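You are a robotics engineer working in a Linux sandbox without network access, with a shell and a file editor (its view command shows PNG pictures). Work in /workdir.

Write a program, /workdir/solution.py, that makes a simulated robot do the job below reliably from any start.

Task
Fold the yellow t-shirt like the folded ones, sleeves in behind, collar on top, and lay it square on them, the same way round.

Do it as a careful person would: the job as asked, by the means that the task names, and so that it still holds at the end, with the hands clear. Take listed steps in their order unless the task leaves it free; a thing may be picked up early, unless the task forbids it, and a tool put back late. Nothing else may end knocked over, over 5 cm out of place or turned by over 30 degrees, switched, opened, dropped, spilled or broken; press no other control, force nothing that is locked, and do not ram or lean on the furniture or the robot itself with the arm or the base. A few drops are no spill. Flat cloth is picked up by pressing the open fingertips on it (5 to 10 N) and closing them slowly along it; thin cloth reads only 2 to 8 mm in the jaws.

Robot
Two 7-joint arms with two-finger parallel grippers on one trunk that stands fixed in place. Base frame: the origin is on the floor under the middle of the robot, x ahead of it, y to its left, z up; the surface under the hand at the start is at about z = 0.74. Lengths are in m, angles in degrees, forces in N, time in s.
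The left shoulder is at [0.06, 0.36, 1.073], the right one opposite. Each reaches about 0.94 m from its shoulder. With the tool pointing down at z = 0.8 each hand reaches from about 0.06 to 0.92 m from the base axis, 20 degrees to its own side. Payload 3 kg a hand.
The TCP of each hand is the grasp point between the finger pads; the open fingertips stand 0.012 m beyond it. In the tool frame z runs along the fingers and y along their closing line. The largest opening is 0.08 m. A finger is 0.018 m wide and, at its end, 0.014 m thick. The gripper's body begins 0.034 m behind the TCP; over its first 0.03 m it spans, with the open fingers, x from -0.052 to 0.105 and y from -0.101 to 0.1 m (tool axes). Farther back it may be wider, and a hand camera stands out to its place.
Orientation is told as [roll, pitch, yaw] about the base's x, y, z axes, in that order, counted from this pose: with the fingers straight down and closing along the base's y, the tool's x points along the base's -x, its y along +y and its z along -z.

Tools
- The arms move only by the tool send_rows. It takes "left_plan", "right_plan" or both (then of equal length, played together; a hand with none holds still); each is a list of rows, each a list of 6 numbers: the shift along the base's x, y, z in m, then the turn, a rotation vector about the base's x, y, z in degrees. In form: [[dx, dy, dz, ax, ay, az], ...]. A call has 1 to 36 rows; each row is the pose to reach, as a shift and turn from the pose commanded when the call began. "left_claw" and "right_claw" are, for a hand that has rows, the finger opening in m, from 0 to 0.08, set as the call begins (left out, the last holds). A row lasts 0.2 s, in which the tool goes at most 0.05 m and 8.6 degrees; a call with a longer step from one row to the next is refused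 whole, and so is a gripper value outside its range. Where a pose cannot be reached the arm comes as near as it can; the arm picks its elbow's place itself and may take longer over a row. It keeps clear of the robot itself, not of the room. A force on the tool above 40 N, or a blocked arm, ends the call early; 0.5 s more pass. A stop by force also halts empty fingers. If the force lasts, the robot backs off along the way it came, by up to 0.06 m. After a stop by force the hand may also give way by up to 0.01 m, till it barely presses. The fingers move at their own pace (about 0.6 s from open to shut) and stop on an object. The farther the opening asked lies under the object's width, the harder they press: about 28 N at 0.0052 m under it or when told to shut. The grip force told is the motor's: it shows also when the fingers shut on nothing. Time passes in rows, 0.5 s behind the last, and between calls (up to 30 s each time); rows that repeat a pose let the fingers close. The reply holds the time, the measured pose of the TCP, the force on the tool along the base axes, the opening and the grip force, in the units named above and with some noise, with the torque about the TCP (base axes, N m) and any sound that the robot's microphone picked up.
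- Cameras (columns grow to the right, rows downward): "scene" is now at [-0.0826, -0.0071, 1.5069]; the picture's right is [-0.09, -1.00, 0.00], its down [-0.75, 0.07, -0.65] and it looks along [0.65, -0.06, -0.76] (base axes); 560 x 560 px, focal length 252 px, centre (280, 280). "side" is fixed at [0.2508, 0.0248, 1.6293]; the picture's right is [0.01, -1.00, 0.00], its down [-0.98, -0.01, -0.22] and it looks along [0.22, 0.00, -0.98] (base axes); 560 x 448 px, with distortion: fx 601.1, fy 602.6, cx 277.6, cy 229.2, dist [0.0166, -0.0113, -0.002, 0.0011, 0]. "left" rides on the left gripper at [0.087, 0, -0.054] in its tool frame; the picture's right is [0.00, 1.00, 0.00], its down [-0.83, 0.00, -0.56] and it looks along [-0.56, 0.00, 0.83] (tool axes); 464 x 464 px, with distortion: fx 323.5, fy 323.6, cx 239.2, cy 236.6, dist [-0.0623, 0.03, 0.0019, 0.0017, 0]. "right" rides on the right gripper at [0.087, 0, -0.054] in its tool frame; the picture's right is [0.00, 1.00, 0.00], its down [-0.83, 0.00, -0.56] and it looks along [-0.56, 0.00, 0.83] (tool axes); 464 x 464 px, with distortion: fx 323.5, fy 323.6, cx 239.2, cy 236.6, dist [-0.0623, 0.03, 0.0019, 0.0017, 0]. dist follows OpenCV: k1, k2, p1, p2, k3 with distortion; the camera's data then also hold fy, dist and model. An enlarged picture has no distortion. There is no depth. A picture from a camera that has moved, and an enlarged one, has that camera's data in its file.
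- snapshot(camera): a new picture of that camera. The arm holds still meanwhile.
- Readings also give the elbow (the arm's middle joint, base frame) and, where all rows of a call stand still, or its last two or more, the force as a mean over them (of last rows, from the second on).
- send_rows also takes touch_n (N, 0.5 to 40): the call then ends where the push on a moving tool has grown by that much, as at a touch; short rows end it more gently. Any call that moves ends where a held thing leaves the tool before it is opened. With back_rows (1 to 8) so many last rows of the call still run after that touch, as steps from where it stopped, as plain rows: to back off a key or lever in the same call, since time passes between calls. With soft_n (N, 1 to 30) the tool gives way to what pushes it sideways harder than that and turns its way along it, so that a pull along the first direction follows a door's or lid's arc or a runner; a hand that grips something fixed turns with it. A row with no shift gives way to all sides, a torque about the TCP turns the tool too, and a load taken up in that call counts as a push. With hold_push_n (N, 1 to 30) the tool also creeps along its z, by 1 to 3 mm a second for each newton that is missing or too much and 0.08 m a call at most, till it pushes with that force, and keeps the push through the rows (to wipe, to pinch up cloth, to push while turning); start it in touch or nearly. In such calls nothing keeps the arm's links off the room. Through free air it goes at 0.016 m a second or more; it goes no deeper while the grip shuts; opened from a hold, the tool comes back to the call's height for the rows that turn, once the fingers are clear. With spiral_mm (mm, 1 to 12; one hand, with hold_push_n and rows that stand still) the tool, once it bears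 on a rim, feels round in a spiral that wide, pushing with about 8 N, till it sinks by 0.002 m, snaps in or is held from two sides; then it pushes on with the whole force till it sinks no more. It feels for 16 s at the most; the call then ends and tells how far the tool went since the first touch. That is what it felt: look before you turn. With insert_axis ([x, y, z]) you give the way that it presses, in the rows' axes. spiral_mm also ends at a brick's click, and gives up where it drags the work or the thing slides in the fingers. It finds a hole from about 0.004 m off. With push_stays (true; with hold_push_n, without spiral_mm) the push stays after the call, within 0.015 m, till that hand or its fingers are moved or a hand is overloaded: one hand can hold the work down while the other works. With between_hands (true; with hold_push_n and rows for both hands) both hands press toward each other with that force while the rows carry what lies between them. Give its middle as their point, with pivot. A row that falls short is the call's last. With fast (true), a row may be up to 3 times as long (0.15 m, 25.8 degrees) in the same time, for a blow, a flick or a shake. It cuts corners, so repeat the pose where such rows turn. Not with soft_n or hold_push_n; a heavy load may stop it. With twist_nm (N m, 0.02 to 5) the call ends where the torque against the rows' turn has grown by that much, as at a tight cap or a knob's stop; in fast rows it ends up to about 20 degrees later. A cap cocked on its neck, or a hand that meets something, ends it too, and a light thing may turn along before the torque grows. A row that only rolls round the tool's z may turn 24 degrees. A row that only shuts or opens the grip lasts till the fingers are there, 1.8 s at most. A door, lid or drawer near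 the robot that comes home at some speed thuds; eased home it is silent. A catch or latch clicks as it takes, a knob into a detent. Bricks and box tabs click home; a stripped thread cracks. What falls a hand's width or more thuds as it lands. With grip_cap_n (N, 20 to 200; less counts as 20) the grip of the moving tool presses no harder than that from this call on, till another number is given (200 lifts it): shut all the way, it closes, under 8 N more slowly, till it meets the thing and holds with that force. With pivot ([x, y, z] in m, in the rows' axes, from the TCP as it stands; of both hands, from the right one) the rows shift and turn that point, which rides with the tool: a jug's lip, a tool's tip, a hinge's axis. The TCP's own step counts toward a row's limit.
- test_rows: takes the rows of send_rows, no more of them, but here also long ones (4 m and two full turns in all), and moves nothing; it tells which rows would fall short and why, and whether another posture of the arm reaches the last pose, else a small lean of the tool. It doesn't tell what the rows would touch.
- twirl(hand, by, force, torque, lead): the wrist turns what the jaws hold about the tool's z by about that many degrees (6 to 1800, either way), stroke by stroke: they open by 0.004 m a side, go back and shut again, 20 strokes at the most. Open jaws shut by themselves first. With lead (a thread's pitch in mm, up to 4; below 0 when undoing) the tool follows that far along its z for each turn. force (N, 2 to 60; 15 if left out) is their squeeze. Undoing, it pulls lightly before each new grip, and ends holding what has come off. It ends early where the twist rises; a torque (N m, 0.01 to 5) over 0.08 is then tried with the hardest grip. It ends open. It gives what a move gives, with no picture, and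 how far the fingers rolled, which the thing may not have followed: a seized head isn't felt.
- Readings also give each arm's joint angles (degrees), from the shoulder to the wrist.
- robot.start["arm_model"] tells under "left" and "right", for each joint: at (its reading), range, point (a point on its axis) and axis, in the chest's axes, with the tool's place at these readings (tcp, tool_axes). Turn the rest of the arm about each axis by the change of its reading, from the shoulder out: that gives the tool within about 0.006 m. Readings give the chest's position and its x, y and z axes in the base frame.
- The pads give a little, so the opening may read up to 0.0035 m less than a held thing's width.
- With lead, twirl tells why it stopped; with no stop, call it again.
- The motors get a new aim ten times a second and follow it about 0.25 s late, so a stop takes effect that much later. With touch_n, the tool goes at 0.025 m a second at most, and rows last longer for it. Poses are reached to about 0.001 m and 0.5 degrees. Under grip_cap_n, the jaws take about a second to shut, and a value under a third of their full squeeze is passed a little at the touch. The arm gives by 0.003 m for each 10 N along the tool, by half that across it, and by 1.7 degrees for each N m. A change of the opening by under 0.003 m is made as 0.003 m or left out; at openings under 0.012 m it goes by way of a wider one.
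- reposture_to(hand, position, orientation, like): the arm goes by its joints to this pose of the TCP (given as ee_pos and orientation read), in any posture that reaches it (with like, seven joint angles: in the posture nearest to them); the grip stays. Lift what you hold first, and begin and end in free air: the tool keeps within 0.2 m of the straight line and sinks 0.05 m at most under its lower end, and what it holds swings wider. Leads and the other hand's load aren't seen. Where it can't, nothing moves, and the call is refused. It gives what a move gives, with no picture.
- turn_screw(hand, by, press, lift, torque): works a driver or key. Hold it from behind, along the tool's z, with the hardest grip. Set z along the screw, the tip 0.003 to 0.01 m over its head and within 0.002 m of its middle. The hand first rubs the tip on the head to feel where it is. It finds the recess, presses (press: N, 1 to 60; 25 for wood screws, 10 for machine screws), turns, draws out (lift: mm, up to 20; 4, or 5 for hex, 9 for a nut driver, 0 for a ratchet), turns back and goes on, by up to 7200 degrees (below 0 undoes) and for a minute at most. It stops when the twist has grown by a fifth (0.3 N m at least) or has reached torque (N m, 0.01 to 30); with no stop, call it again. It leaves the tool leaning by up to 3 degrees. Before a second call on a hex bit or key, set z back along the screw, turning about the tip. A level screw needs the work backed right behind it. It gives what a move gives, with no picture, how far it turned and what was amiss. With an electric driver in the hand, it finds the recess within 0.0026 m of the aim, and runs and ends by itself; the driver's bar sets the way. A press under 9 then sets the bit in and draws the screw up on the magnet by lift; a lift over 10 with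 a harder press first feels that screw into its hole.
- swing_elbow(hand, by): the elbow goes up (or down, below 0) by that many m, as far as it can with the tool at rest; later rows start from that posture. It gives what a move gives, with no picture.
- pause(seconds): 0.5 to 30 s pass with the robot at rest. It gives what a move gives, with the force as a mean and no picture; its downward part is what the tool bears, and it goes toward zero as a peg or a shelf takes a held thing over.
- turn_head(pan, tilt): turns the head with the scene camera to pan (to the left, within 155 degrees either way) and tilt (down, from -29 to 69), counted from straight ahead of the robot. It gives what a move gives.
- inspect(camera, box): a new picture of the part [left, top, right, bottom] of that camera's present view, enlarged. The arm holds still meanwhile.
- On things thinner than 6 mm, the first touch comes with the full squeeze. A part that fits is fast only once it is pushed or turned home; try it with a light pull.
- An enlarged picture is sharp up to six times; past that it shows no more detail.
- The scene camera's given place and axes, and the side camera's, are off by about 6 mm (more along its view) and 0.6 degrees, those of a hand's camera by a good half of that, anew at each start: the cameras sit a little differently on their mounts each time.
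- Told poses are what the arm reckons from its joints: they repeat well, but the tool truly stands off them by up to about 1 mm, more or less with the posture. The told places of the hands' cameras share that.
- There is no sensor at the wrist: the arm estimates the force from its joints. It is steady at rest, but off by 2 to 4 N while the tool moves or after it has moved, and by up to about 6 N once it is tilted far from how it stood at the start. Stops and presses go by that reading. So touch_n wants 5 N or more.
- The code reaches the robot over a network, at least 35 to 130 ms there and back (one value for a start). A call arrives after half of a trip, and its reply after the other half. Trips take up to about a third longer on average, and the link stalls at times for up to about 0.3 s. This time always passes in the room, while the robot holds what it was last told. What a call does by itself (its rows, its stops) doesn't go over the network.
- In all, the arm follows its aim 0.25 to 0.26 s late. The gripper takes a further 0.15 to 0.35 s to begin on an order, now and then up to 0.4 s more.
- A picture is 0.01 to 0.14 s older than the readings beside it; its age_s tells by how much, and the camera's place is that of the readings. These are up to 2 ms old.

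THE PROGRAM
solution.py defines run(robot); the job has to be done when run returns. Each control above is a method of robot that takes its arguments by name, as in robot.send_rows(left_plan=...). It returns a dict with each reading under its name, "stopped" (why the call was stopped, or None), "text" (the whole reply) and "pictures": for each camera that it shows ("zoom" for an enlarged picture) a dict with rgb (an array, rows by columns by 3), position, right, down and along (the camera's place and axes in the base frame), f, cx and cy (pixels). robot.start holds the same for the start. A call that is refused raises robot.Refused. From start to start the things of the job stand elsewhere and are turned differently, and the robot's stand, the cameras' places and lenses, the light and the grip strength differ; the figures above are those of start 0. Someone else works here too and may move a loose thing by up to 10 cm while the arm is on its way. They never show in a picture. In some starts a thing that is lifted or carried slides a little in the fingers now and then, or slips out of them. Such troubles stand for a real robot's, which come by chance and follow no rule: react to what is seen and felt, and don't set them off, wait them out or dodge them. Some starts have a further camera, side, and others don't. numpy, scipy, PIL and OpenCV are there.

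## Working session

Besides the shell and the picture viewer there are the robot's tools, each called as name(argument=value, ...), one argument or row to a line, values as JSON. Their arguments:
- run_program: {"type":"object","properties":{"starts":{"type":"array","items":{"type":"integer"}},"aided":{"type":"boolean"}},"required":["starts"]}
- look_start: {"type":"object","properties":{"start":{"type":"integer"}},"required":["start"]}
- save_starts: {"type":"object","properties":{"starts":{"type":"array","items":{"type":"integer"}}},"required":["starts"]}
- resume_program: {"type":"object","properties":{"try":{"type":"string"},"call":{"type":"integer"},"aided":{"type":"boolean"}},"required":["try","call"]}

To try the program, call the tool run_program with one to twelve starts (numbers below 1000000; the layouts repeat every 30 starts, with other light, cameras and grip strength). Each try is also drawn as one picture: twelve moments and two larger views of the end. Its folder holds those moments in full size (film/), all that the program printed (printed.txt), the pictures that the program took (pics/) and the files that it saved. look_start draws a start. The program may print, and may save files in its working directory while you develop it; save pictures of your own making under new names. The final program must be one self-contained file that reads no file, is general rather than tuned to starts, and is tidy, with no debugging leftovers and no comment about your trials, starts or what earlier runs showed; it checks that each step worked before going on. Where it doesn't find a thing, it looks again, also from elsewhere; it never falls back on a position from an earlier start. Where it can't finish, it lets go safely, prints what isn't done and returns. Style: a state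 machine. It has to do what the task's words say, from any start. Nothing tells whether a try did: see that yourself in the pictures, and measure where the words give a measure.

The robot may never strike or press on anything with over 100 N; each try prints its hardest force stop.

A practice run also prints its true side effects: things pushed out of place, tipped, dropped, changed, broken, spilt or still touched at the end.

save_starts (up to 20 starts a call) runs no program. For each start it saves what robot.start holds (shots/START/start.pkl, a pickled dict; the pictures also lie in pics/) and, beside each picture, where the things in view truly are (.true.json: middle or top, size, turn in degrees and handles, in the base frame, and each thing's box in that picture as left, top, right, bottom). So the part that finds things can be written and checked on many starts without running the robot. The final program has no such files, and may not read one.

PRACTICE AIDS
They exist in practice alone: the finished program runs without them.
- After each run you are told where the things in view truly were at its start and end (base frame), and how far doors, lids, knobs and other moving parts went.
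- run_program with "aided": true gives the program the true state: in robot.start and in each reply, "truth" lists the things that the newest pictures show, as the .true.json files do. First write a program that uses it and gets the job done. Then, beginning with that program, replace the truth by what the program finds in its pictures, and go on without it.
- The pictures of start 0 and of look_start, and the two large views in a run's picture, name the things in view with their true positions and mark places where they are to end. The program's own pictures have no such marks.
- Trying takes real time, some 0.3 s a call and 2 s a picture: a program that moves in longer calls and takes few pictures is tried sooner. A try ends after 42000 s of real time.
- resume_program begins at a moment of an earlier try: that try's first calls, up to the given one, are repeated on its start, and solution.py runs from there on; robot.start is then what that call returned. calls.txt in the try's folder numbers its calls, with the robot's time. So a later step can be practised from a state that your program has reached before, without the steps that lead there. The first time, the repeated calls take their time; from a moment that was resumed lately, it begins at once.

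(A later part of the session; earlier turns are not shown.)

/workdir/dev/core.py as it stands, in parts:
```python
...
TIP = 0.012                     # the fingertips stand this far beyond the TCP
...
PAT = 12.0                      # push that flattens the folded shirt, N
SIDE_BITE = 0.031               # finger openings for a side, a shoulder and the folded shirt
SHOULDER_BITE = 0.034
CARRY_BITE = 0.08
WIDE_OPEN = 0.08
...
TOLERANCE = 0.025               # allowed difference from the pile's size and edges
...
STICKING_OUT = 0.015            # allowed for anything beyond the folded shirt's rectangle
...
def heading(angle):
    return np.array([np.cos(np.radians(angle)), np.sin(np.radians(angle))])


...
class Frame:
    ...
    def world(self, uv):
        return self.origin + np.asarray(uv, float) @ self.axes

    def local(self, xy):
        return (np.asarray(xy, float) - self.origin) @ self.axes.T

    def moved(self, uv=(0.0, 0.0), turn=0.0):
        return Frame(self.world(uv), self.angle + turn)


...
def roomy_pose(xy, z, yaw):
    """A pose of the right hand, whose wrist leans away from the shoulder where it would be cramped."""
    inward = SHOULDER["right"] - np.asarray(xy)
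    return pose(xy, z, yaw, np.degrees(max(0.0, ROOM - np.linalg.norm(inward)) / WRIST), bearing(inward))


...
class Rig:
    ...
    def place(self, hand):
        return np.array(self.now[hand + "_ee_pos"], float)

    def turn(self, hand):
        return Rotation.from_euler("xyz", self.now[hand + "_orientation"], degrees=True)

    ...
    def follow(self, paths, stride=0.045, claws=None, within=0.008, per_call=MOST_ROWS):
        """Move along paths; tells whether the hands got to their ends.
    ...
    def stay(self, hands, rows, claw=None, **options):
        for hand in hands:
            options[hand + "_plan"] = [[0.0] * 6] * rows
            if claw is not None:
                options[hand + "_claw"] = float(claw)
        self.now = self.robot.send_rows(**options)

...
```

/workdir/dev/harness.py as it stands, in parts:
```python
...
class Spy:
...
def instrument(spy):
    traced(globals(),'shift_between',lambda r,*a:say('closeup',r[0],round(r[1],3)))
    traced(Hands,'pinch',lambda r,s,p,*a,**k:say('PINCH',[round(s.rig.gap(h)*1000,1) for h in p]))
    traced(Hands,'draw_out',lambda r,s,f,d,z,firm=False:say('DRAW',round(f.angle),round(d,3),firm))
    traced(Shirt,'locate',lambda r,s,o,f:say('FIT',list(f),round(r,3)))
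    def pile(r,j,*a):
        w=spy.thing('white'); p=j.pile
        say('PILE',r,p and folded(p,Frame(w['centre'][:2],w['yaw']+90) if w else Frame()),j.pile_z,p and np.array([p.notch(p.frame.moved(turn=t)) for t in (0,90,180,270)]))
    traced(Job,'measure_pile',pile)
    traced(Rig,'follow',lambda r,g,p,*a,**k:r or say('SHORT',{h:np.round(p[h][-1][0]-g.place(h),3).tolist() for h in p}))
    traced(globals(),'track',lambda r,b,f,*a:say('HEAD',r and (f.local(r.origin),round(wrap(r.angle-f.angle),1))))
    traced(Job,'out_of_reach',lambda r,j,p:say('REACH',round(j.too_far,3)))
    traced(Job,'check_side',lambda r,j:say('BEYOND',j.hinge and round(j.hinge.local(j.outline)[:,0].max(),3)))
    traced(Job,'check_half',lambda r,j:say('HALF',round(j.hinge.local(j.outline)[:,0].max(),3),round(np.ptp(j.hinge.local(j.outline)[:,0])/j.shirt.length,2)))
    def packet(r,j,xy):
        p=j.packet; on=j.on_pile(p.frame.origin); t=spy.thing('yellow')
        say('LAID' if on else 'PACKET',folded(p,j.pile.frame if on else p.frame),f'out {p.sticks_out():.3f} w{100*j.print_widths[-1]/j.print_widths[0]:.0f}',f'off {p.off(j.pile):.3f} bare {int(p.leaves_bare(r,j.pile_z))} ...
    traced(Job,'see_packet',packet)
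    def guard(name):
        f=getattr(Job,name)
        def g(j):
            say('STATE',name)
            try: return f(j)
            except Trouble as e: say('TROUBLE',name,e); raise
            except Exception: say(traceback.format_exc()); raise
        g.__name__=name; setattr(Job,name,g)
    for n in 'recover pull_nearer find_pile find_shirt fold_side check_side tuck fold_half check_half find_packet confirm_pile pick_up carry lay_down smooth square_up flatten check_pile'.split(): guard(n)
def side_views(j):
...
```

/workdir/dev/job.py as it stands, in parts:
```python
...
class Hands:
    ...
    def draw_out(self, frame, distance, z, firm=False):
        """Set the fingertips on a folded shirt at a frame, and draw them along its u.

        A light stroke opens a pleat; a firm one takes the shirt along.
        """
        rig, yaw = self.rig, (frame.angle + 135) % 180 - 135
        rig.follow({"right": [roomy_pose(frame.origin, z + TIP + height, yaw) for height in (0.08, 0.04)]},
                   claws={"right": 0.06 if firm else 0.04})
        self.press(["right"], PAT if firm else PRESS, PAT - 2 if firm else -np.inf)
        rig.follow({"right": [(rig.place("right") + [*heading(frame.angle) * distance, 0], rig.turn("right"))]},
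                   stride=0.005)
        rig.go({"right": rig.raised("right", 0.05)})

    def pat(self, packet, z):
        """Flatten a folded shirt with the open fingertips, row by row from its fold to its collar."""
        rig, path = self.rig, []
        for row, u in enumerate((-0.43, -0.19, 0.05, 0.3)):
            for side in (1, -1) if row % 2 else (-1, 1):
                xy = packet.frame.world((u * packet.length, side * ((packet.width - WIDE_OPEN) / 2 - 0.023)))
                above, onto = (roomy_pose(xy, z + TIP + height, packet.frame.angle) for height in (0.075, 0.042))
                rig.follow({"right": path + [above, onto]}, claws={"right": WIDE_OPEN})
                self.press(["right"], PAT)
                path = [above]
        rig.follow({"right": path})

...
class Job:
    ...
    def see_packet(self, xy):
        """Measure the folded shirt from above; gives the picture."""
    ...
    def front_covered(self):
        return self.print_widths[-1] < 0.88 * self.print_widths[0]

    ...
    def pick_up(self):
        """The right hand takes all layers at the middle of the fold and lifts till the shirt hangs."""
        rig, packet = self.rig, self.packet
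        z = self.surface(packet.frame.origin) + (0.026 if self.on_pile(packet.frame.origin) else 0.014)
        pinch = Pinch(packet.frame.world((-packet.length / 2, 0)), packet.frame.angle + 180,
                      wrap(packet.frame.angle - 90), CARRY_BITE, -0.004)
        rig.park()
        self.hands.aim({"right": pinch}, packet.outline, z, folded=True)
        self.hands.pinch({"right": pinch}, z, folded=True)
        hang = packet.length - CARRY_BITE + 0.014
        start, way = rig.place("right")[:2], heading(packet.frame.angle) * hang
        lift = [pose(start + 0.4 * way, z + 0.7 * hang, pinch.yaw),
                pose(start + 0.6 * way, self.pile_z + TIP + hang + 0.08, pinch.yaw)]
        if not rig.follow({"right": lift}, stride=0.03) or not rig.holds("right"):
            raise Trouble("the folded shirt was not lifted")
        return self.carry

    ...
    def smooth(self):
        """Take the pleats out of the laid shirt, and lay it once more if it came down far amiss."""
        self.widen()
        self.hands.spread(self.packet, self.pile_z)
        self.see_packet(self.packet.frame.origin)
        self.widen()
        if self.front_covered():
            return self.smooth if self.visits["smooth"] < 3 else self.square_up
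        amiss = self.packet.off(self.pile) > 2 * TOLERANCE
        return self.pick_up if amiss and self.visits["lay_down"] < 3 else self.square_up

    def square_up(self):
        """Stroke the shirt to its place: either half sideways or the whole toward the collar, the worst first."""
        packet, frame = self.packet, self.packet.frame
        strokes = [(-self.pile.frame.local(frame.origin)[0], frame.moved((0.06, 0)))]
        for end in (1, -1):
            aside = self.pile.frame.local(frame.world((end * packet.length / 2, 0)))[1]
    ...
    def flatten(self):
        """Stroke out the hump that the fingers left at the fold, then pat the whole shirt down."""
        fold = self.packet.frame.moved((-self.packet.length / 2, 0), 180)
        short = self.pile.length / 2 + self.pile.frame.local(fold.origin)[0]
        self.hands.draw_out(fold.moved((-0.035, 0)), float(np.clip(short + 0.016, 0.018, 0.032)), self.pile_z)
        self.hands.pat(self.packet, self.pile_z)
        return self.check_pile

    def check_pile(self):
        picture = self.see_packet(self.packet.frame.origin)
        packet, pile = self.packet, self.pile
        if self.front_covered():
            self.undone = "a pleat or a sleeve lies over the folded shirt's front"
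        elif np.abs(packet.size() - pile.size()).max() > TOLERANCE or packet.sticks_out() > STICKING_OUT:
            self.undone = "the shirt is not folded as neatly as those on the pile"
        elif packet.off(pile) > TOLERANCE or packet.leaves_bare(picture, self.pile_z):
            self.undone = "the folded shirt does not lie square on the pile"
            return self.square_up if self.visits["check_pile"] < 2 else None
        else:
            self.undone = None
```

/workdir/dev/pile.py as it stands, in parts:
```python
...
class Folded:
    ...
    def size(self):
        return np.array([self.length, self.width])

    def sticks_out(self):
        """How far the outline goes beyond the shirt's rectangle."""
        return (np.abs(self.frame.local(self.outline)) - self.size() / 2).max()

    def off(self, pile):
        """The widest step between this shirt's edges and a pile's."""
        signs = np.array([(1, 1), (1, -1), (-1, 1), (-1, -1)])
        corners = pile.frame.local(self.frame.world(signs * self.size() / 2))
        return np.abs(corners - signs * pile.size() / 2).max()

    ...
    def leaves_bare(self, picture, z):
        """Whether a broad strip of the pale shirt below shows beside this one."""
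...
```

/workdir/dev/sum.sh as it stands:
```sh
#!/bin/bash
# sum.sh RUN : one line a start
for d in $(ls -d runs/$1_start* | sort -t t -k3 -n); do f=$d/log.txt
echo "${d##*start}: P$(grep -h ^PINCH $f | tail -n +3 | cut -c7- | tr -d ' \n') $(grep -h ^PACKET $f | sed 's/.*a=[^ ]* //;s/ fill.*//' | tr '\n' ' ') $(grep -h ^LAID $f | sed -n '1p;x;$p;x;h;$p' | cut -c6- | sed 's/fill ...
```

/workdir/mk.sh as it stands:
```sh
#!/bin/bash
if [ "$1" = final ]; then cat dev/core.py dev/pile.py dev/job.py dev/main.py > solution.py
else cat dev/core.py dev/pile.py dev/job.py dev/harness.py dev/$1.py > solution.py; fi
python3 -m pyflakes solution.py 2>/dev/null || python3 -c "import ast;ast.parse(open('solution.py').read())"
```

```bash
cd /workdir && cp dev/core.py dev/core_063.bak && cp dev/job.py dev/job_063.bak && python3 - <<'E'
s=open('dev/job.py').read()
def rep(a,b):
    global s
    assert s.count(a)==1,a
    s=s.replace(a,b)
rep('''        rig.follow({"right": [(rig.place("right") + [*heading(frame.angle) * distance, 0], rig.turn("right"))]},
                   stride=0.005)
''','''        rig.follow({"right": [roomy_pose(frame.world((distance, 0)), rig.place("right")[2], yaw)]}, stride=0.005)
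''')
rep('''    def pat(self, packet, z):
        """Flatten a folded shirt with the open fingertips, row by row from its fold to its collar."""''','''    def pat(self, pile, z):
        """Flatten the shirt on a pile with the open fingertips, row by row from its fold to its collar."""''')
rep('''        for row, u in enumerate((-0.43, -0.19, 0.05, 0.3)):''','''        for row, u in enumerate((-0.4, -0.18, 0.05, 0.29)):''')
rep('''                xy = packet.frame.world((u * packet.length, side * ((packet.width - WIDE_OPEN) / 2 - 0.023)))
                above, onto = (roomy_pose(xy, z + TIP + height, packet.frame.angle) for height in (0.075, 0.042))''','''                xy = pile.frame.world((u * pile.length, side * ((pile.width - WIDE_OPEN) / 2 - 0.023)))
                above, onto = (roomy_pose(xy, z + TIP + height, pile.frame.angle) for height in (0.075, 0.042))''')
rep('''        hang = packet.length - CARRY_BITE + 0.014
''','''        rig.stay(["right"], 1, grip_cap_n=CARRY_GRIP)
        hang = packet.length - CARRY_BITE + 0.014
''')
rep('''            return self.smooth if self.visits["smooth"] < 3 else self.square_up
        amiss = self.packet.off(self.pile) > 2 * TOLERANCE
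        return self.pick_up if amiss and self.visits["lay_down"] < 3 else self.square_up
''','''            return self.smooth if self.visits["smooth"] < 3 else self.stroke_fold
        amiss = self.packet.off(self.pile) > 2 * TOLERANCE
        return self.pick_up if amiss and self.visits["lay_down"] < 3 else self.stroke_fold

    def stroke_fold(self):
        """Stroke out the hump that the fingers left at the fold."""
        fold = self.packet.frame.moved((-self.packet.length / 2, 0), 180)
        short = self.pile.length / 2 + self.pile.frame.local(fold.origin)[0]
        self.hands.draw_out(fold.moved((-0.035, 0)), float(np.clip(short + 0.016, 0.015, 0.032)), self.pile_z)
        self.see_packet(self.packet.frame.origin)
        return self.square_up
''')
rep('''        """Stroke out the hump that the fingers left at the fold, then pat the whole shirt down."""
        fold = self.packet.frame.moved((-self.packet.length / 2, 0), 180)
        short = self.pile.length / 2 + self.pile.frame.local(fold.origin)[0]
        self.hands.draw_out(fold.moved((-0.035, 0)), float(np.clip(short + 0.016, 0.018, 0.032)), self.pile_z)
        self.hands.pat(self.packet, self.pile_z)
''','''        self.hands.pat(self.pile, self.pile_z)
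''')
rep('''        if self.front_covered():
            self.undone = "a pleat or a sleeve lies over the folded shirt's front"
        elif np.abs(packet.size() - pile.size()).max() > TOLERANCE or packet.sticks_out() > STICKING_OUT:
            self.undone = "the shirt is not folded as neatly as those on the pile"
        elif packet.off(pile) > TOLERANCE or packet.leaves_bare(picture, self.pile_z):
            self.undone = "the folded shirt does not lie square on the pile"
            return self.square_up if self.visits["check_pile"] < 2 else None
        else:
            self.undone = None
''','''        if packet.off(pile) > TOLERANCE or packet.leaves_bare(picture, self.pile_z):
            self.undone = "the folded shirt does not lie square on the pile"
            return self.square_up if self.visits["check_pile"] < 2 else None
        if self.front_covered():
            self.undone = "a pleat or a sleeve lies over the folded shirt's front"
        elif np.abs(packet.size() - pile.size()).max() > TOLERANCE or packet.sticks_out() > STICKING_OUT:
            self.undone = "the shirt is not folded as neatly as those on the pile"
        else:
            self.undone = None
        return None
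''')
open('dev/job.py','w').write(s)
s=open('dev/core.py').read()
rep('''SIDE_BITE = 0.031 ''','''CARRY_GRIP = 20.0               # squeeze on the carried shirt, N
SIDE_BITE = 0.031 ''')
open('dev/core.py','w').write(s)
s=open('dev/harness.py').read()
rep('smooth square_up','smooth stroke_fold square_up')
open('dev/harness.py','w').write(s)
E
./mk.sh e11; timeout 500 python3 dev/mock.py | tail -2 | sed 's/.*> pick_up//'
```

```text
 PINCH [8.0] > carry HEAD (array([0., 0.]), 0.0) > lay_down LAID d=[-0.  0.] a=-0.1 0.225x0.183 fill 0.99 out 0.001 w100 off 0.001 bare 0 top 0 > smooth LAID d=[-0.  0.] a=0.1 0.225x0.183 fill 0.99 out 0.001 w100 off 0.001 bare 0 top 0 > stroke_fold DRAW 162 0.017 False LAID d=[-0. -0.] a=0.1 0.225x0.184 fill 0.99 out 0.001 w100 off 0.001 bare 0 top 0 > square_up > flatten > check_pile LAID d=[-0.  0.] a=-0.0 0.225x0.183 fill 0.99 out 0.001 w100 off 0.001 bare 0 top 0 156
The shirt lies folded on the pile.
```

run_program(
  starts=[353,383,335,336,337,338,339,340,342,343,344,345],
  aided=true,
)

```text
start 353: the program ran to its end; ended at 238 s after 157 calls; force stops 0; side effects: none; picture: runs/064_start353/film.png
truly, at the start (base frame, m): yellow t-shirt middle [0.567, -0.033, 0.742], its own corners (two of the hem, then the upper outer ends) [[0.37, -0.239, 0.742], [0.309, 0.089, 0.742], [0.634, 0.236, 0.743], [0.726, -0.26, 0.743]], the middle of its top edge [0.766, 0.004, 0.742], 100% lying open; folded white t-shirt middle [0.401, -0.39, 0.771], turned -96.0 degrees; folded red t-shirt middle [0.411, -0.393, 0.75], turned -99.0 degrees
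truly, at the end (base frame, m): yellow t-shirt middle [0.394, -0.388, 0.795], its own corners (two of the hem, then the upper outer ends) [[0.483, -0.394, 0.788], [0.468, -0.418, 0.788], [0.431, -0.338, 0.801], [0.399, -0.308, 0.783]], the middle of its top edge [0.499, -0.406, 0.783], 26% lying open; folded white t-shirt middle [0.401, -0.39, 0.771], turned -96.0 degrees; folded red t-shirt middle [0.411, -0.393, 0.75], turned -99.0 degrees
The shirt lies folded on the pile.

start 383: the program ran to its end; ended at 270 s after 174 calls; force stops 0; side effects: none; picture: runs/064_start383/film.png
truly, at the start (base frame, m): yellow t-shirt middle [0.567, -0.033, 0.742], its own corners (two of the hem, then the upper outer ends) [[0.37, -0.239, 0.742], [0.309, 0.089, 0.742], [0.634, 0.236, 0.743], [0.726, -0.26, 0.743]], the middle of its top edge [0.766, 0.004, 0.742], 100% lying open; folded white t-shirt middle [0.401, -0.39, 0.771], turned -96.0 degrees; folded red t-shirt middle [0.411, -0.393, 0.75], turned -99.0 degrees
truly, at the end (base frame, m): yellow t-shirt middle [0.382, -0.385, 0.794], its own corners (two of the hem, then the upper outer ends) [[0.467, -0.381, 0.797], [0.472, -0.422, 0.795], [0.407, -0.328, 0.801], [0.377, -0.323, 0.791]], the middle of its top edge [0.489, -0.392, 0.783], 25% lying open; folded white t-shirt middle [0.401, -0.39, 0.771], turned -96.0 degrees; folded red t-shirt middle [0.411, -0.393, 0.75], turned -99.0 degrees
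The shirt lies folded on the pile.

start 335: the program ran to its end; ended at 239 s after 159 calls; force stops 0; side effects: none; picture: runs/064_start335/film.png
truly, at the start (base frame, m): yellow t-shirt middle [0.508, -0.012, 0.742], its own corners (two of the hem, then the upper outer ends) [[0.256, -0.145, 0.742], [0.301, 0.185, 0.742], [0.656, 0.223, 0.743], [0.588, -0.277, 0.743]], the middle of its top edge [0.709, -0.039, 0.742], 100% lying open; folded white t-shirt middle [0.454, -0.435, 0.771], turned -79.0 degrees; folded red t-shirt middle [0.465, -0.423, 0.75], turned -82.0 degrees
truly, at the end (base frame, m): yellow t-shirt middle [0.434, -0.437, 0.796], its own corners (two of the hem, then the upper outer ends) [[0.5, -0.433, 0.784], [0.503, -0.464, 0.793], [0.482, -0.371, 0.802], [0.407, -0.367, 0.791]], the middle of its top edge [0.548, -0.431, 0.783], 27% lying open; folded white t-shirt middle [0.455, -0.435, 0.771], turned -79.0 degrees; folded red t-shirt middle [0.465, -0.423, 0.75], turned -82.0 degrees
The shirt lies folded on the pile.

start 336: the program ran to its end; ended at 229 s after 155 calls; force stops 0; side effects: none; picture: runs/064_start336/film.png
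truly, at the start (base frame, m): yellow t-shirt middle [0.515, -0.051, 0.742], its own corners (two of the hem, then the upper outer ends) [[0.303, -0.242, 0.742], [0.267, 0.089, 0.742], [0.601, 0.212, 0.743], [0.657, -0.289, 0.743]], the middle of its top edge [0.717, -0.029, 0.742], 100% lying open; folded white t-shirt middle [0.462, -0.502, 0.771], turned -62.0 degrees; folded red t-shirt middle [0.469, -0.497, 0.75], turned -65.0 degrees
truly, at the end (base frame, m): yellow t-shirt middle [0.454, -0.501, 0.796], its own corners (two of the hem, then the upper outer ends) [[0.513, -0.437, 0.794], [0.538, -0.482, 0.795], [0.462, -0.433, 0.807], [0.405, -0.469, 0.79]], the middle of its top edge [0.555, -0.448, 0.792], 26% lying open; folded white t-shirt middle [0.462, -0.502, 0.771], turned -62.0 degrees; folded red t-shirt middle [0.469, -0.497, 0.75], turned -65.0 degrees
The shirt lies folded on the pile.

start 337: the program ran to its end; ended at 265 s after 169 calls; force stops 0; side effects: none; picture: runs/064_start337/film.png
truly, at the start (base frame, m): yellow t-shirt middle [0.546, -0.055, 0.742], its own corners (two of the hem, then the upper outer ends) [[0.317, -0.225, 0.742], [0.312, 0.108, 0.742], [0.657, 0.199, 0.743], [0.665, -0.305, 0.743]], the middle of its top edge [0.749, -0.052, 0.742], 100% lying open; folded white t-shirt middle [0.418, -0.55, 0.771], turned -74.0 degrees; folded red t-shirt middle [0.427, -0.539, 0.75], turned -77.0 degrees
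truly, at the end (base frame, m): yellow t-shirt middle [0.407, -0.548, 0.794], its own corners (two of the hem, then the upper outer ends) [[0.491, -0.522, 0.795], [0.496, -0.545, 0.791], [0.428, -0.478, 0.799], [0.358, -0.5, 0.792]], the middle of its top edge [0.515, -0.519, 0.785], 27% lying open; folded white t-shirt middle [0.418, -0.55, 0.771], turned -74.0 degrees; folded red t-shirt middle [0.427, -0.539, 0.75], turned -77.0 degrees
The shirt lies folded on the pile.

start 338: the program ran to its end; ended at 265 s after 168 calls; force stops 0; side effects: none; picture: runs/064_start338/film.png
truly, at the start (base frame, m): yellow t-shirt middle [0.536, -0.117, 0.742], its own corners (two of the hem, then the upper outer ends) [[0.329, -0.313, 0.742], [0.284, 0.017, 0.742], [0.616, 0.149, 0.743], [0.684, -0.352, 0.743]], the middle of its top edge [0.737, -0.09, 0.742], 100% lying open; folded white t-shirt middle [0.462, -0.554, 0.771], turned -104.0 degrees; folded red t-shirt middle [0.472, -0.555, 0.75], turned -106.0 degrees
truly, at the end (base frame, m): yellow t-shirt middle [0.452, -0.544, 0.796], its own corners (two of the hem, then the upper outer ends) [[0.536, -0.564, 0.801], [0.534, -0.574, 0.802], [0.498, -0.492, 0.801], [0.454, -0.489, 0.792]], the middle of its top edge [0.558, -0.569, 0.802], 24% lying open; folded white t-shirt middle [0.462, -0.554, 0.771], turned -104.0 degrees; folded red t-shirt middle [0.472, -0.555, 0.75], turned -106.0 degrees
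The shirt lies folded on the pile.

start 339: the program ran to its end; ended at 247 s after 160 calls; force stops 0; side effects: none; picture: runs/064_start339/film.png
truly, at the start (base frame, m): yellow t-shirt middle [0.549, 0.029, 0.742], its own corners (two of the hem, then the upper outer ends) [[0.356, -0.182, 0.742], [0.288, 0.144, 0.742], [0.61, 0.299, 0.743], [0.71, -0.194, 0.742]], the middle of its top edge [0.748, 0.07, 0.742], 100% lying open; folded white t-shirt middle [0.528, -0.529, 0.771], turned -85.0 degrees; folded red t-shirt middle [0.54, -0.521, 0.75], turned -87.0 degrees
truly, at the end (base frame, m): yellow t-shirt middle [0.512, -0.53, 0.793], its own corners (two of the hem, then the upper outer ends) [[0.606, -0.48, 0.789], [0.587, -0.541, 0.794], [0.55, -0.497, 0.795], [0.496, -0.433, 0.767]], the middle of its top edge [0.619, -0.539, 0.783], 29% lying open; folded white t-shirt middle [0.528, -0.529, 0.771], turned -85.0 degrees; folded red t-shirt middle [0.54, -0.521, 0.75], turned -87.0 degrees
The shirt lies folded on the pile.

start 340: the program ran to its end; ended at 238 s after 154 calls; force stops 0; side effects: none; picture: runs/064_start340/film.png
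truly, at the start (base frame, m): yellow t-shirt middle [0.543, -0.038, 0.742], its own corners (two of the hem, then the upper outer ends) [[0.287, -0.163, 0.742], [0.343, 0.166, 0.742], [0.699, 0.191, 0.743], [0.613, -0.306, 0.743]], the middle of its top edge [0.743, -0.072, 0.742], 100% lying open; folded white t-shirt middle [0.457, -0.482, 0.771], turned -66.0 degrees; folded red t-shirt middle [0.465, -0.475, 0.75], turned -69.0 degrees
truly, at the end (base frame, m): yellow t-shirt middle [0.447, -0.486, 0.793], its own corners (two of the hem, then the upper outer ends) [[0.531, -0.448, 0.792], [0.529, -0.458, 0.786], [0.459, -0.413, 0.797], [0.398, -0.435, 0.792]], the middle of its top edge [0.543, -0.446, 0.784], 26% lying open; folded white t-shirt middle [0.458, -0.482, 0.771], turned -66.0 degrees; folded red t-shirt middle [0.465, -0.475, 0.75], turned -69.0 degrees
The shirt lies folded on the pile.

start 342: the program ran to its end; ended at 248 s after 161 calls; force stops 0; side effects: none; picture: runs/064_start342/film.png
truly, at the start (base frame, m): yellow t-shirt middle [0.566, 0.069, 0.742], its own corners (two of the hem, then the upper outer ends) [[0.313, -0.062, 0.742], [0.361, 0.268, 0.742], [0.716, 0.302, 0.743], [0.643, -0.197, 0.743]], the middle of its top edge [0.767, 0.04, 0.742], 100% lying open; folded white t-shirt middle [0.543, -0.372, 0.771], turned -61.0 degrees; folded red t-shirt middle [0.55, -0.368, 0.75], turned -64.0 degrees
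truly, at the end (base frame, m): yellow t-shirt middle [0.527, -0.38, 0.793], its own corners (two of the hem, then the upper outer ends) [[0.608, -0.334, 0.791], [0.615, -0.363, 0.796], [0.536, -0.314, 0.803], [0.482, -0.339, 0.791]], the middle of its top edge [0.623, -0.336, 0.783], 27% lying open; folded white t-shirt middle [0.543, -0.372, 0.771], turned -61.0 degrees; folded red t-shirt middle [0.55, -0.368, 0.75], turned -64.0 degrees
The shirt lies folded on the pile.

start 343: the program ran to its end; ended at 250 s after 169 calls; force stops 0; side effects: none; picture: runs/064_start343/film.png
truly, at the start (base frame, m): yellow t-shirt middle [0.561, -0.004, 0.742], its own corners (two of the hem, then the upper outer ends) [[0.336, -0.179, 0.742], [0.324, 0.154, 0.742], [0.667, 0.253, 0.743], [0.685, -0.251, 0.743]], the middle of its top edge [0.764, 0.004, 0.742], 100% lying open; folded white t-shirt middle [0.448, -0.564, 0.771], turned -67.0 degrees; folded red t-shirt middle [0.455, -0.557, 0.75], turned -69.0 degrees
truly, at the end (base frame, m): yellow t-shirt middle [0.434, -0.567, 0.795], its own corners (two of the hem, then the upper outer ends) [[0.517, -0.543, 0.799], [0.526, -0.567, 0.796], [0.445, -0.495, 0.8], [0.387, -0.516, 0.788]], the middle of its top edge [0.528, -0.526, 0.784], 26% lying open; folded white t-shirt middle [0.448, -0.564, 0.771], turned -67.0 degrees; folded red t-shirt middle [0.455, -0.557, 0.75], turned -69.0 degrees
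The shirt lies folded on the pile.

start 344: the program ran to its end; ended at 264 s after 164 calls; force stops 0; side effects: none; picture: runs/064_start344/film.png
truly, at the start (base frame, m): yellow t-shirt middle [0.489, -0.097, 0.742], its own corners (two of the hem, then the upper outer ends) [[0.25, -0.252, 0.742], [0.266, 0.08, 0.742], [0.616, 0.149, 0.743], [0.592, -0.355, 0.743]], the middle of its top edge [0.692, -0.107, 0.742], 100% lying open; folded white t-shirt middle [0.441, -0.578, 0.771], turned -105.0 degrees; folded red t-shirt middle [0.451, -0.577, 0.75], turned -108.0 degrees
truly, at the end (base frame, m): yellow t-shirt middle [0.427, -0.574, 0.794], its own corners (two of the hem, then the upper outer ends) [[0.517, -0.565, 0.793], [0.505, -0.609, 0.796], [0.483, -0.535, 0.807], [0.442, -0.5, 0.786]], the middle of its top edge [0.531, -0.61, 0.783], 26% lying open; folded white t-shirt middle [0.441, -0.578, 0.771], turned -105.0 degrees; folded red t-shirt middle [0.451, -0.577, 0.75], turned -108.0 degrees
The shirt lies folded on the pile.

start 345: the program ran to its end; ended at 234 s after 156 calls; force stops 0; side effects: none; picture: runs/064_start345/film.png
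truly, at the start (base frame, m): yellow t-shirt middle [0.531, -0.028, 0.742], its own corners (two of the hem, then the upper outer ends) [[0.294, -0.187, 0.742], [0.306, 0.146, 0.742], [0.655, 0.22, 0.743], [0.637, -0.284, 0.743]], the middle of its top edge [0.734, -0.035, 0.742], 100% lying open; folded white t-shirt middle [0.45, -0.521, 0.771], turned -73.0 degrees; folded red t-shirt middle [0.46, -0.509, 0.75], turned -76.0 degrees
truly, at the end (base frame, m): yellow t-shirt middle [0.43, -0.525, 0.794], its own corners (two of the hem, then the upper outer ends) [[0.519, -0.468, 0.786], [0.516, -0.514, 0.795], [0.451, -0.468, 0.801], [0.407, -0.502, 0.793]], the middle of its top edge [0.527, -0.497, 0.787], 26% lying open; folded white t-shirt middle [0.45, -0.521, 0.771], turned -73.0 degrees; folded red t-shirt middle [0.46, -0.509, 0.75], turned -76.0 degrees
The shirt lies folded on the pile.
```

```bash
cd /workdir; dev/sum.sh 064; for d in runs/064_start*; do echo "${d##*start} $(sed -n '/^STATE pick_up/,/^STATE smooth/p' $d/log.txt | awk '/^#.* t=/{match($0,/t=[0-9.]+/);t=substr($0,RSTART+2,RLENGTH-2);match($0,/w=[0-9]+/);w=substr($0,RSTART+2,RLENGTH-2); match($0,/gap=[0-9.]+ g=[0-9]+/); g=substr($0,RSTART+4,RLENGTH-4); sub(/ g=/,"/",g); if(n++>2) printf "%s(%.0f) ", g,(w-pw)/(t-pt); pt=t;pw=w}')"; done; python3 dev/judge.py 064 >/dev/null
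```

```text
335: P[3.4,3.0][9.1] 234x179 => d=[-002 -002] a=-4.0 208x179 w98 off 014 top 839 => d=[-005 -001] a=-2.7 214x183 w101 off 013 top 0.82 => d=[-003 001] a=-3.4 224x184 w101 off 009 top 818 n4 
336: P[2.0,2.3][7.9] 221x188 => d=[ 008 -0. ] a=2.0 211x175 w96 off 017 top 0.84 => d=[005 0. ] a=1.9 215x178 w102 off 012 top 0.82 => d=[006 001] a=2.2 219x181 w103 off 011 top 819 n4 
337: P[3.1,2.4][8.5] 228x174 => d=[ 004 -003] a=-3.4 213x171 w100 off 015 top 831 => d=[005 004] a=-1.2 222x177 w98 off 008 top 822 => d=[005 003] a=-1.8 225x177 w100 off 010 top 813 n6 
338: P[2.6,2.6][9.4] 218x173 => d=[003 001] a=-1.1 209x163 w101 off 012 top 846 => d=[-001 006] a=2.0 212x174 w108 off 014 top 821 => d=[-001 007] a=0.9 213x175 w109 off 012 top 818 n6 
339: P[2.8,2.5][8.7] 224x200 => d=[008 004] a=6.1 206x177 w84 off 026 top 832 => d=[-001 -005] a=2.1 216x199 w104 off 018 top 822 => d=[-0. -004] a=2.6 219x200 w107 off 018 top 812 n5 
340: P[3.2,2.4][9.6] 223x177 => d=[ 003 -002] a=-0.4 213x174 w100 off 009 top 823 => d=[-003 -002] a=0.0 219x177 w103 off 005 top 817 => d=[-001 -001] a=-0.1 220x179 w107 off 003 top 811 n4 
342: P[2.5,2.8][8.7] 219x181 => d=[ 005 -001] a=-0.9 208x176 w97 off 014 top 832 => d=[-0.01 -0. ] a=-3.5 219x184 w100 off 017 top 817 => d=[-007 -001] a=-3.6 220x184 w103 off 014 top 812 n5 
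343: P[3.5,3.0][9.7] 225x184 => d=[0. 0.] a=-4.1 212x172 w91 off 013 top 835 => d=[-004 002] a=-1.7 215x176 w98 off 011 top 815 => d=[-004 002] a=-1.7 219x177 w100 off 009 top 812 n5 
344: P[2.5,2.5][9.0] 220x184 => d=[-003 -0.01 ] a=-2.7 215x173 w97 off 020 top 843 => d=[-004 -003] a=-1.1 220x183 w105 off 007 top 815 => d=[-003 -003] a=-1.7 223x185 w108 off 008 top 814 n5 
345: P[2.8,2.5][9.6] 216x190 => d=[ 003 -001] a=0.8 196x185 w103 off 018 top 838 => d=[-011 001] a=1.1 205x190 w108 off 022 top 818 => d=[-011 0. ] a=1.1 207x192 w113 off 021 top 811 n4 
353: P[3.1,2.7][8.5] 219x187 => d=[ 007 -0. ] a=-3.7 207x177 w92 off 021 top 841 => d=[004 002] a=-2.3 216x182 w100 off 011 top 816 => d=[ 004 -001] a=-2.8 219x184 w103 off 010 top 814 n4 
383: P[2.2,2.7][8.3] 229x184 => d=[ 003 -002] a=-1.4 216x165 w85 off 014 top 836 => d=[-004 001] a=0.4 223x170 w90 off 008 top 819 => d=[-006 002] a=1.2 222x176 w97 off 008 top 813 n6 
335 9.1/25(44) 9.1/25(39) 9.1/24(36) 7.6/22(42) 6.8/19(42) 6.8/19(41) 6.8/18(43) 6.8/19(48) 23.6/0(40) 23.6/0(34) 23.6/0(29) 23.6/0(5) 
336 79.9/1(36) 7.9/24(40) 8.3/19(38) 7.9/17(43) 6.6/16(45) 5.6/16(43) 5.6/16(34) 5.6/16(36) 5.6/15(50) 23.8/0(41) 23.8/0(33) 23.8/0(17) 23.8/0(2) 
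337 8.5/43(53) 9.5/22(42) 9.5/21(44) 8.5/17(37) 7.5/19(39) 7.5/19(47) 7.5/19(43) 7.5/18(46) 23.5/0(42) 23.5/0(37) 23.5/0(26) 23.5/0(5) 
338 80.1/0(46) 9.4/44(54) 10.4/23(54) 10.4/22(45) 6.0/18(43) 5.2/21(45) 5.2/20(39) 5.2/20(46) 5.2/20(53) 24.2/0(51) 24.2/0(40) 24.2/0(31) 24.2/0(9) 
339 8.7/24(42) 8.7/24(49) 8.4/22(46) 8.1/22(41) 8.1/21(108) 8.1/21(40) 8.1/21(40) 8.1/21(51) 24.2/0(37) 24.2/0(32) 24.2/0(25) 24.2/0(8) 
340 9.6/27(48) 10.4/18(46) 10.0/16(42) 8.8/15(47) 8.4/14(41) 8.4/15(39) 8.4/14(48) 24.4/0(41) 24.4/0(40) 24.4/0(34) 24.4/0(8) 
342 8.7/41(48) 9.6/21(52) 9.3/20(42) 9.0/19(43) 9.0/18(38) 9.0/18(44) 9.0/18(52) 23.9/0(48) 23.9/0(33) 23.9/0(29) 23.9/0(9) 
343 9.7/30(53) 10.5/19(51) 10.0/18(44) 7.7/17(41) 5.5/17(40) 5.5/16(37) 5.5/16(39) 5.5/16(52) 24.5/0(37) 24.5/0(34) 24.5/0(27) 24.5/0(10) 
344 79.6/1(40) 9.0/42(51) 10.2/22(53) 10.0/21(44) 9.0/17(44) 7.3/19(41) 7.0/18(38) 7.0/18(40) 7.0/18(51) 24.1/0(47) 24.1/0(32) 24.1/0(24) 24.1/0(21) 
345 9.6/36(41) 10.5/22(48) 10.2/21(51) 9.9/20(48) 9.9/20(46) 9.9/20(37) 9.9/19(50) 9.9/20(58) 23.9/0(49) 23.9/0(39) 23.9/0(28) 23.9/0(5) 
353 8.5/31(42) 9.1/22(37) 9.0/21(39) 7.3/20(45) 6.2/21(40) 5.9/20(40) 5.9/20(35) 5.9/19(45) 23.9/0(43) 23.9/0(30) 23.9/0(27) 23.9/0(2) 
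383 80.0/0(34) 8.3/33(45) 8.8/23(53) 8.3/21(52) 7.5/18(47) 6.6/18(39) 6.6/17(44) 6.6/17(38) 6.2/20(49) 24.3/0(32) 24.3/0(28) 24.3/0(31) 24.3/0(4) 
```

View /workdir/pics/m.png

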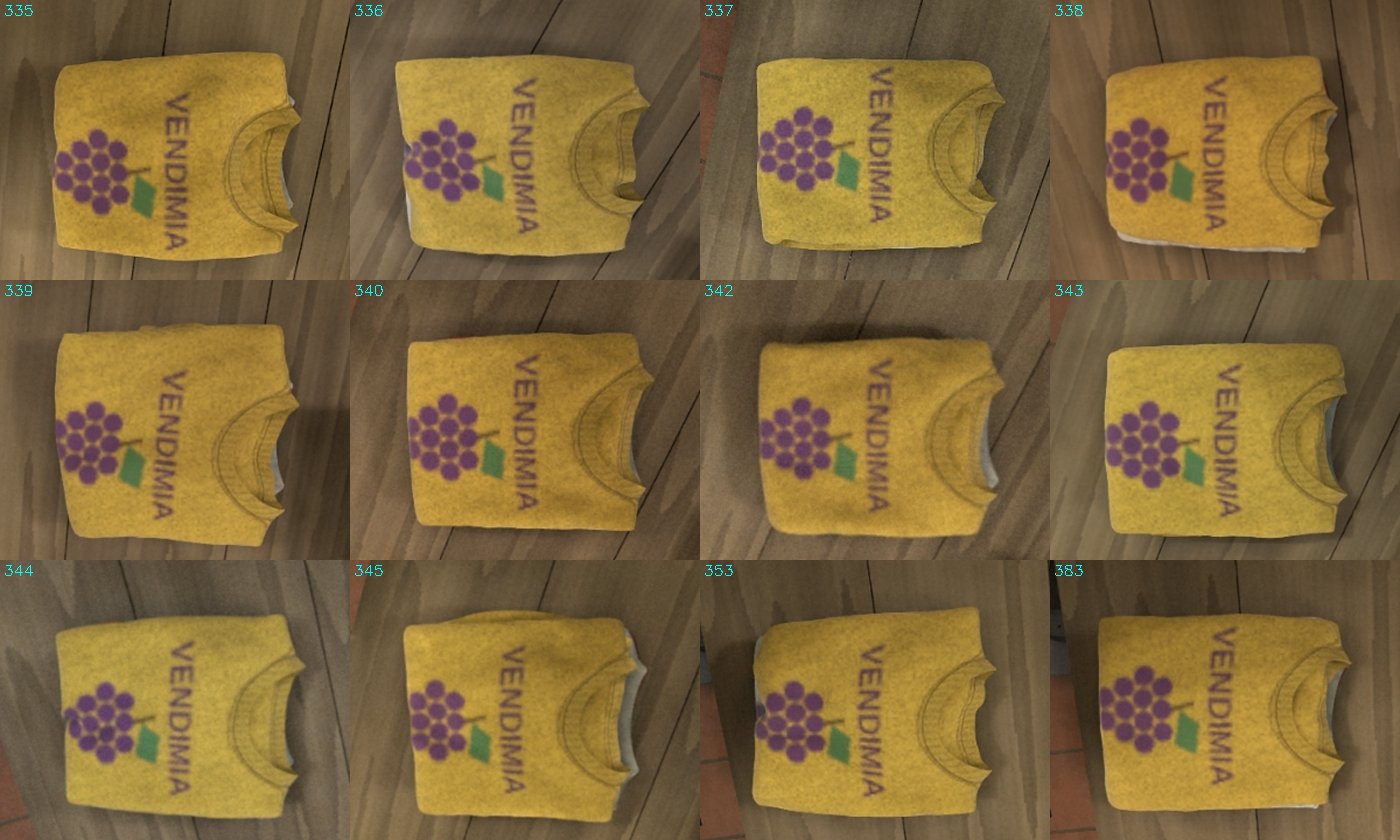

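```bash
cd /workdir && sed -i 's/^CARRY_GRIP = 20.0 /CARRY_GRIP = 25.0 /' dev/core.py && ./mk.sh final && awk 'length>120' solution.py | wc -l; sed -n 20,44p solution.py; cp solution.py dev/final_065.bak; cp dev/core.py dev/core_065.bak; cp dev/job.py dev/job_065.bak; tail -n 112 solution.py
```

```text
0
TABLE = 0.74                    # height of the table top
TIP = 0.012                     # the fingertips stand this far beyond the TCP
PAD_STIFFNESS = 14000.0         # of the jaws on a pinch of cloth, N/m
CLOTH = 0.004                   # top of the flat shirt over the table

PRESS = 7.0                     # push of the open fingertips on cloth to be pinched, N
FIRM_PRESS = 8.0                # the same over the free hand's reading, to reach all layers of the folded shirt
PAT = 12.0                      # push that flattens the folded shirt, N
CARRY_GRIP = 25.0               # squeeze on the carried shirt, N
SIDE_BITE = 0.031               # finger openings for a side, a shoulder and the folded shirt
SHOULDER_BITE = 0.034
CARRY_BITE = 0.08
WIDE_OPEN = 0.08
THIN = (0.0009, 0.005)          # what the jaws read on a sound pinch of an edge, and of the folded shirt
THICK = (0.0042, 0.016)
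GATHERED = 0.018                # of the carried shirt's bite stays taken up in its fold
BOW = 0.02                      # the hanging shirt's lower end bows out this far ahead of the hand
OVERHANG = 0.02                 # the collar is laid this far beyond the hem
TOLERANCE = 0.025               # allowed difference from the pile's size and edges
SQUARE = 0.011                  # an end of the laid shirt that is farther off than this is stroked to its place
STICKING_OUT = 0.015            # allowed for anything beyond the folded shirt's rectangle
MOST_ROWS = 33                  # of a path in one call
LADEN_ROWS = 12                 # the same while the folded shirt hangs from the hand
MOST_VISITS = 8                 # of any one state

    def confirm_pile(self):
        """Measure the pile anew, and note how the head camera shows it."""
        self.survey_pile()
        self.rig.park()
        self.pile_view = self.rig.head_zoom(self.pile.outline), self.pile.frame
        return self.pick_up

    def pick_up(self):
        """The right hand takes all layers at the middle of the fold and lifts till the shirt hangs."""
        rig, packet = self.rig, self.packet
        z = self.surface(packet.frame.origin) + (0.026 if self.on_pile(packet.frame.origin) else 0.014)
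        pinch = Pinch(packet.frame.world((-packet.length / 2, 0)), packet.frame.angle + 180,
                      wrap(packet.frame.angle - 90), CARRY_BITE, -0.004)
        rig.park()
        self.hands.aim({"right": pinch}, packet.outline, z, folded=True)
        self.hands.pinch({"right": pinch}, z, folded=True)
        rig.stay(["right"], 1, grip_cap_n=CARRY_GRIP)
        hang = packet.length - CARRY_BITE + 0.014
        start, way = rig.place("right")[:2], heading(packet.frame.angle) * hang
        lift = [pose(start + 0.4 * way, z + 0.7 * hang, pinch.yaw),
                pose(start + 0.6 * way, self.pile_z + TIP + hang + 0.08, pinch.yaw)]
        if not rig.follow({"right": lift}, stride=0.03) or not rig.holds("right"):
            raise Trouble("the folded shirt was not lifted")
        return self.carry

    def carry(self):
        """Over to the pile, and after it if it has been moved meanwhile."""
        rig, packet = self.rig, self.packet
        if not self.hands.carry(self.pile.frame, packet.length):
            self.collar = wrap(rig.now["right_orientation"][2] + 90)
            if rig.holds("right") and self.hands.carry(packet.frame, packet.length):
                self.hands.lay(packet.frame, packet.length, self.surface(packet.frame.origin))
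                self.collar = packet.frame.angle
            raise Trouble("the folded shirt was not carried to the pile")
        self.collar = self.pile.frame.angle
        now = track(*self.pile_view, rig.head_zoom(self.pile.outline), self.pile_z)
        if np.linalg.norm(now.origin - self.pile.frame.origin) > 0.01 or abs(wrap(now.angle - self.collar)) > 5:
            self.pile.frame = now
            return self.carry
        return self.lay_down

    def lay_down(self):
        self.hands.lay(self.pile.frame, self.packet.length, self.pile_z)
        self.see_packet(self.pile.frame.origin)
        return self.smooth

    def widen(self):
        """If the shirt's collar half is narrower than the pile, draw out the side that falls shorter."""
        pile, frame = self.pile, self.packet.frame
        edges = {side: edge(frame.local(self.packet.outline), 1, side, 0.02, 0.08) for side in (1, -1)}
        short = {side: pile.width / 2 - side * pile.frame.local(frame.world((0.05, v)))[1] for side, v in edges.items()}
        side = max(short, key=short.get)
        if short[side] > 0.01 and sum(short.values()) > 0.005:
            self.hands.draw_out(frame.moved((0.045, edges[side] - side * 0.018), side * 90),
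                                min(short[side] + 0.005, 0.035), self.pile_z)
            self.see_packet(frame.origin)

    def smooth(self):
        """Take the pleats out of the laid shirt, and lay it once more if it came down far amiss."""
        self.widen()
        self.hands.spread(self.packet, self.pile_z)
        self.see_packet(self.packet.frame.origin)
        self.widen()
        if self.front_covered():
            return self.smooth if self.visits["smooth"] < 3 else self.stroke_fold
        amiss = self.packet.off(self.pile) > 2 * TOLERANCE
        return self.pick_up if amiss and self.visits["lay_down"] < 3 else self.stroke_fold

    def stroke_fold(self):
        """Stroke out the hump that the fingers left at the fold."""
        fold = self.packet.frame.moved((-self.packet.length / 2, 0), 180)
        short = self.pile.length / 2 + self.pile.frame.local(fold.origin)[0]
        self.hands.draw_out(fold.moved((-0.035, 0)), float(np.clip(short + 0.016, 0.015, 0.032)), self.pile_z)
        self.see_packet(self.packet.frame.origin)
        return self.square_up

    def square_up(self):
        """Stroke the shirt to its place: either half sideways or the whole toward the collar, the worst first."""
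        packet, frame = self.packet, self.packet.frame
        strokes = [(-self.pile.frame.local(frame.origin)[0], frame.moved((0.06, 0)))]
        for end in (1, -1):
            aside = self.pile.frame.local(frame.world((end * packet.length / 2, 0)))[1]
            side = -np.sign(aside)
            strokes.append((abs(aside), frame.moved((end * 0.053, side * (packet.width / 2 - 0.03)), side * 90)))
        error, spot = max(strokes, key=lambda stroke: stroke[0])
        if error < SQUARE or self.visits["square_up"] > 5:
            return self.flatten
        self.hands.draw_out(spot, min(1.6 * error, 0.035), self.pile_z, firm=True)
        self.see_packet(frame.origin)
        return self.square_up

    def flatten(self):
        self.hands.pat(self.pile, self.pile_z)
        return self.check_pile

    def check_pile(self):
        picture = self.see_packet(self.packet.frame.origin)
        packet, pile = self.packet, self.pile
        if packet.off(pile) > TOLERANCE or packet.leaves_bare(picture, self.pile_z):
            self.undone = "the folded shirt does not lie square on the pile"
            return self.square_up if self.visits["check_pile"] < 2 else None
        if self.front_covered():
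            self.undone = "a pleat or a sleeve lies over the folded shirt's front"
        elif np.abs(packet.size() - pile.size()).max() > TOLERANCE or packet.sticks_out() > STICKING_OUT:
            self.undone = "the shirt is not folded as neatly as those on the pile"
        else:
            self.undone = None
        return None


def run(robot):
    Job(robot).run()
```

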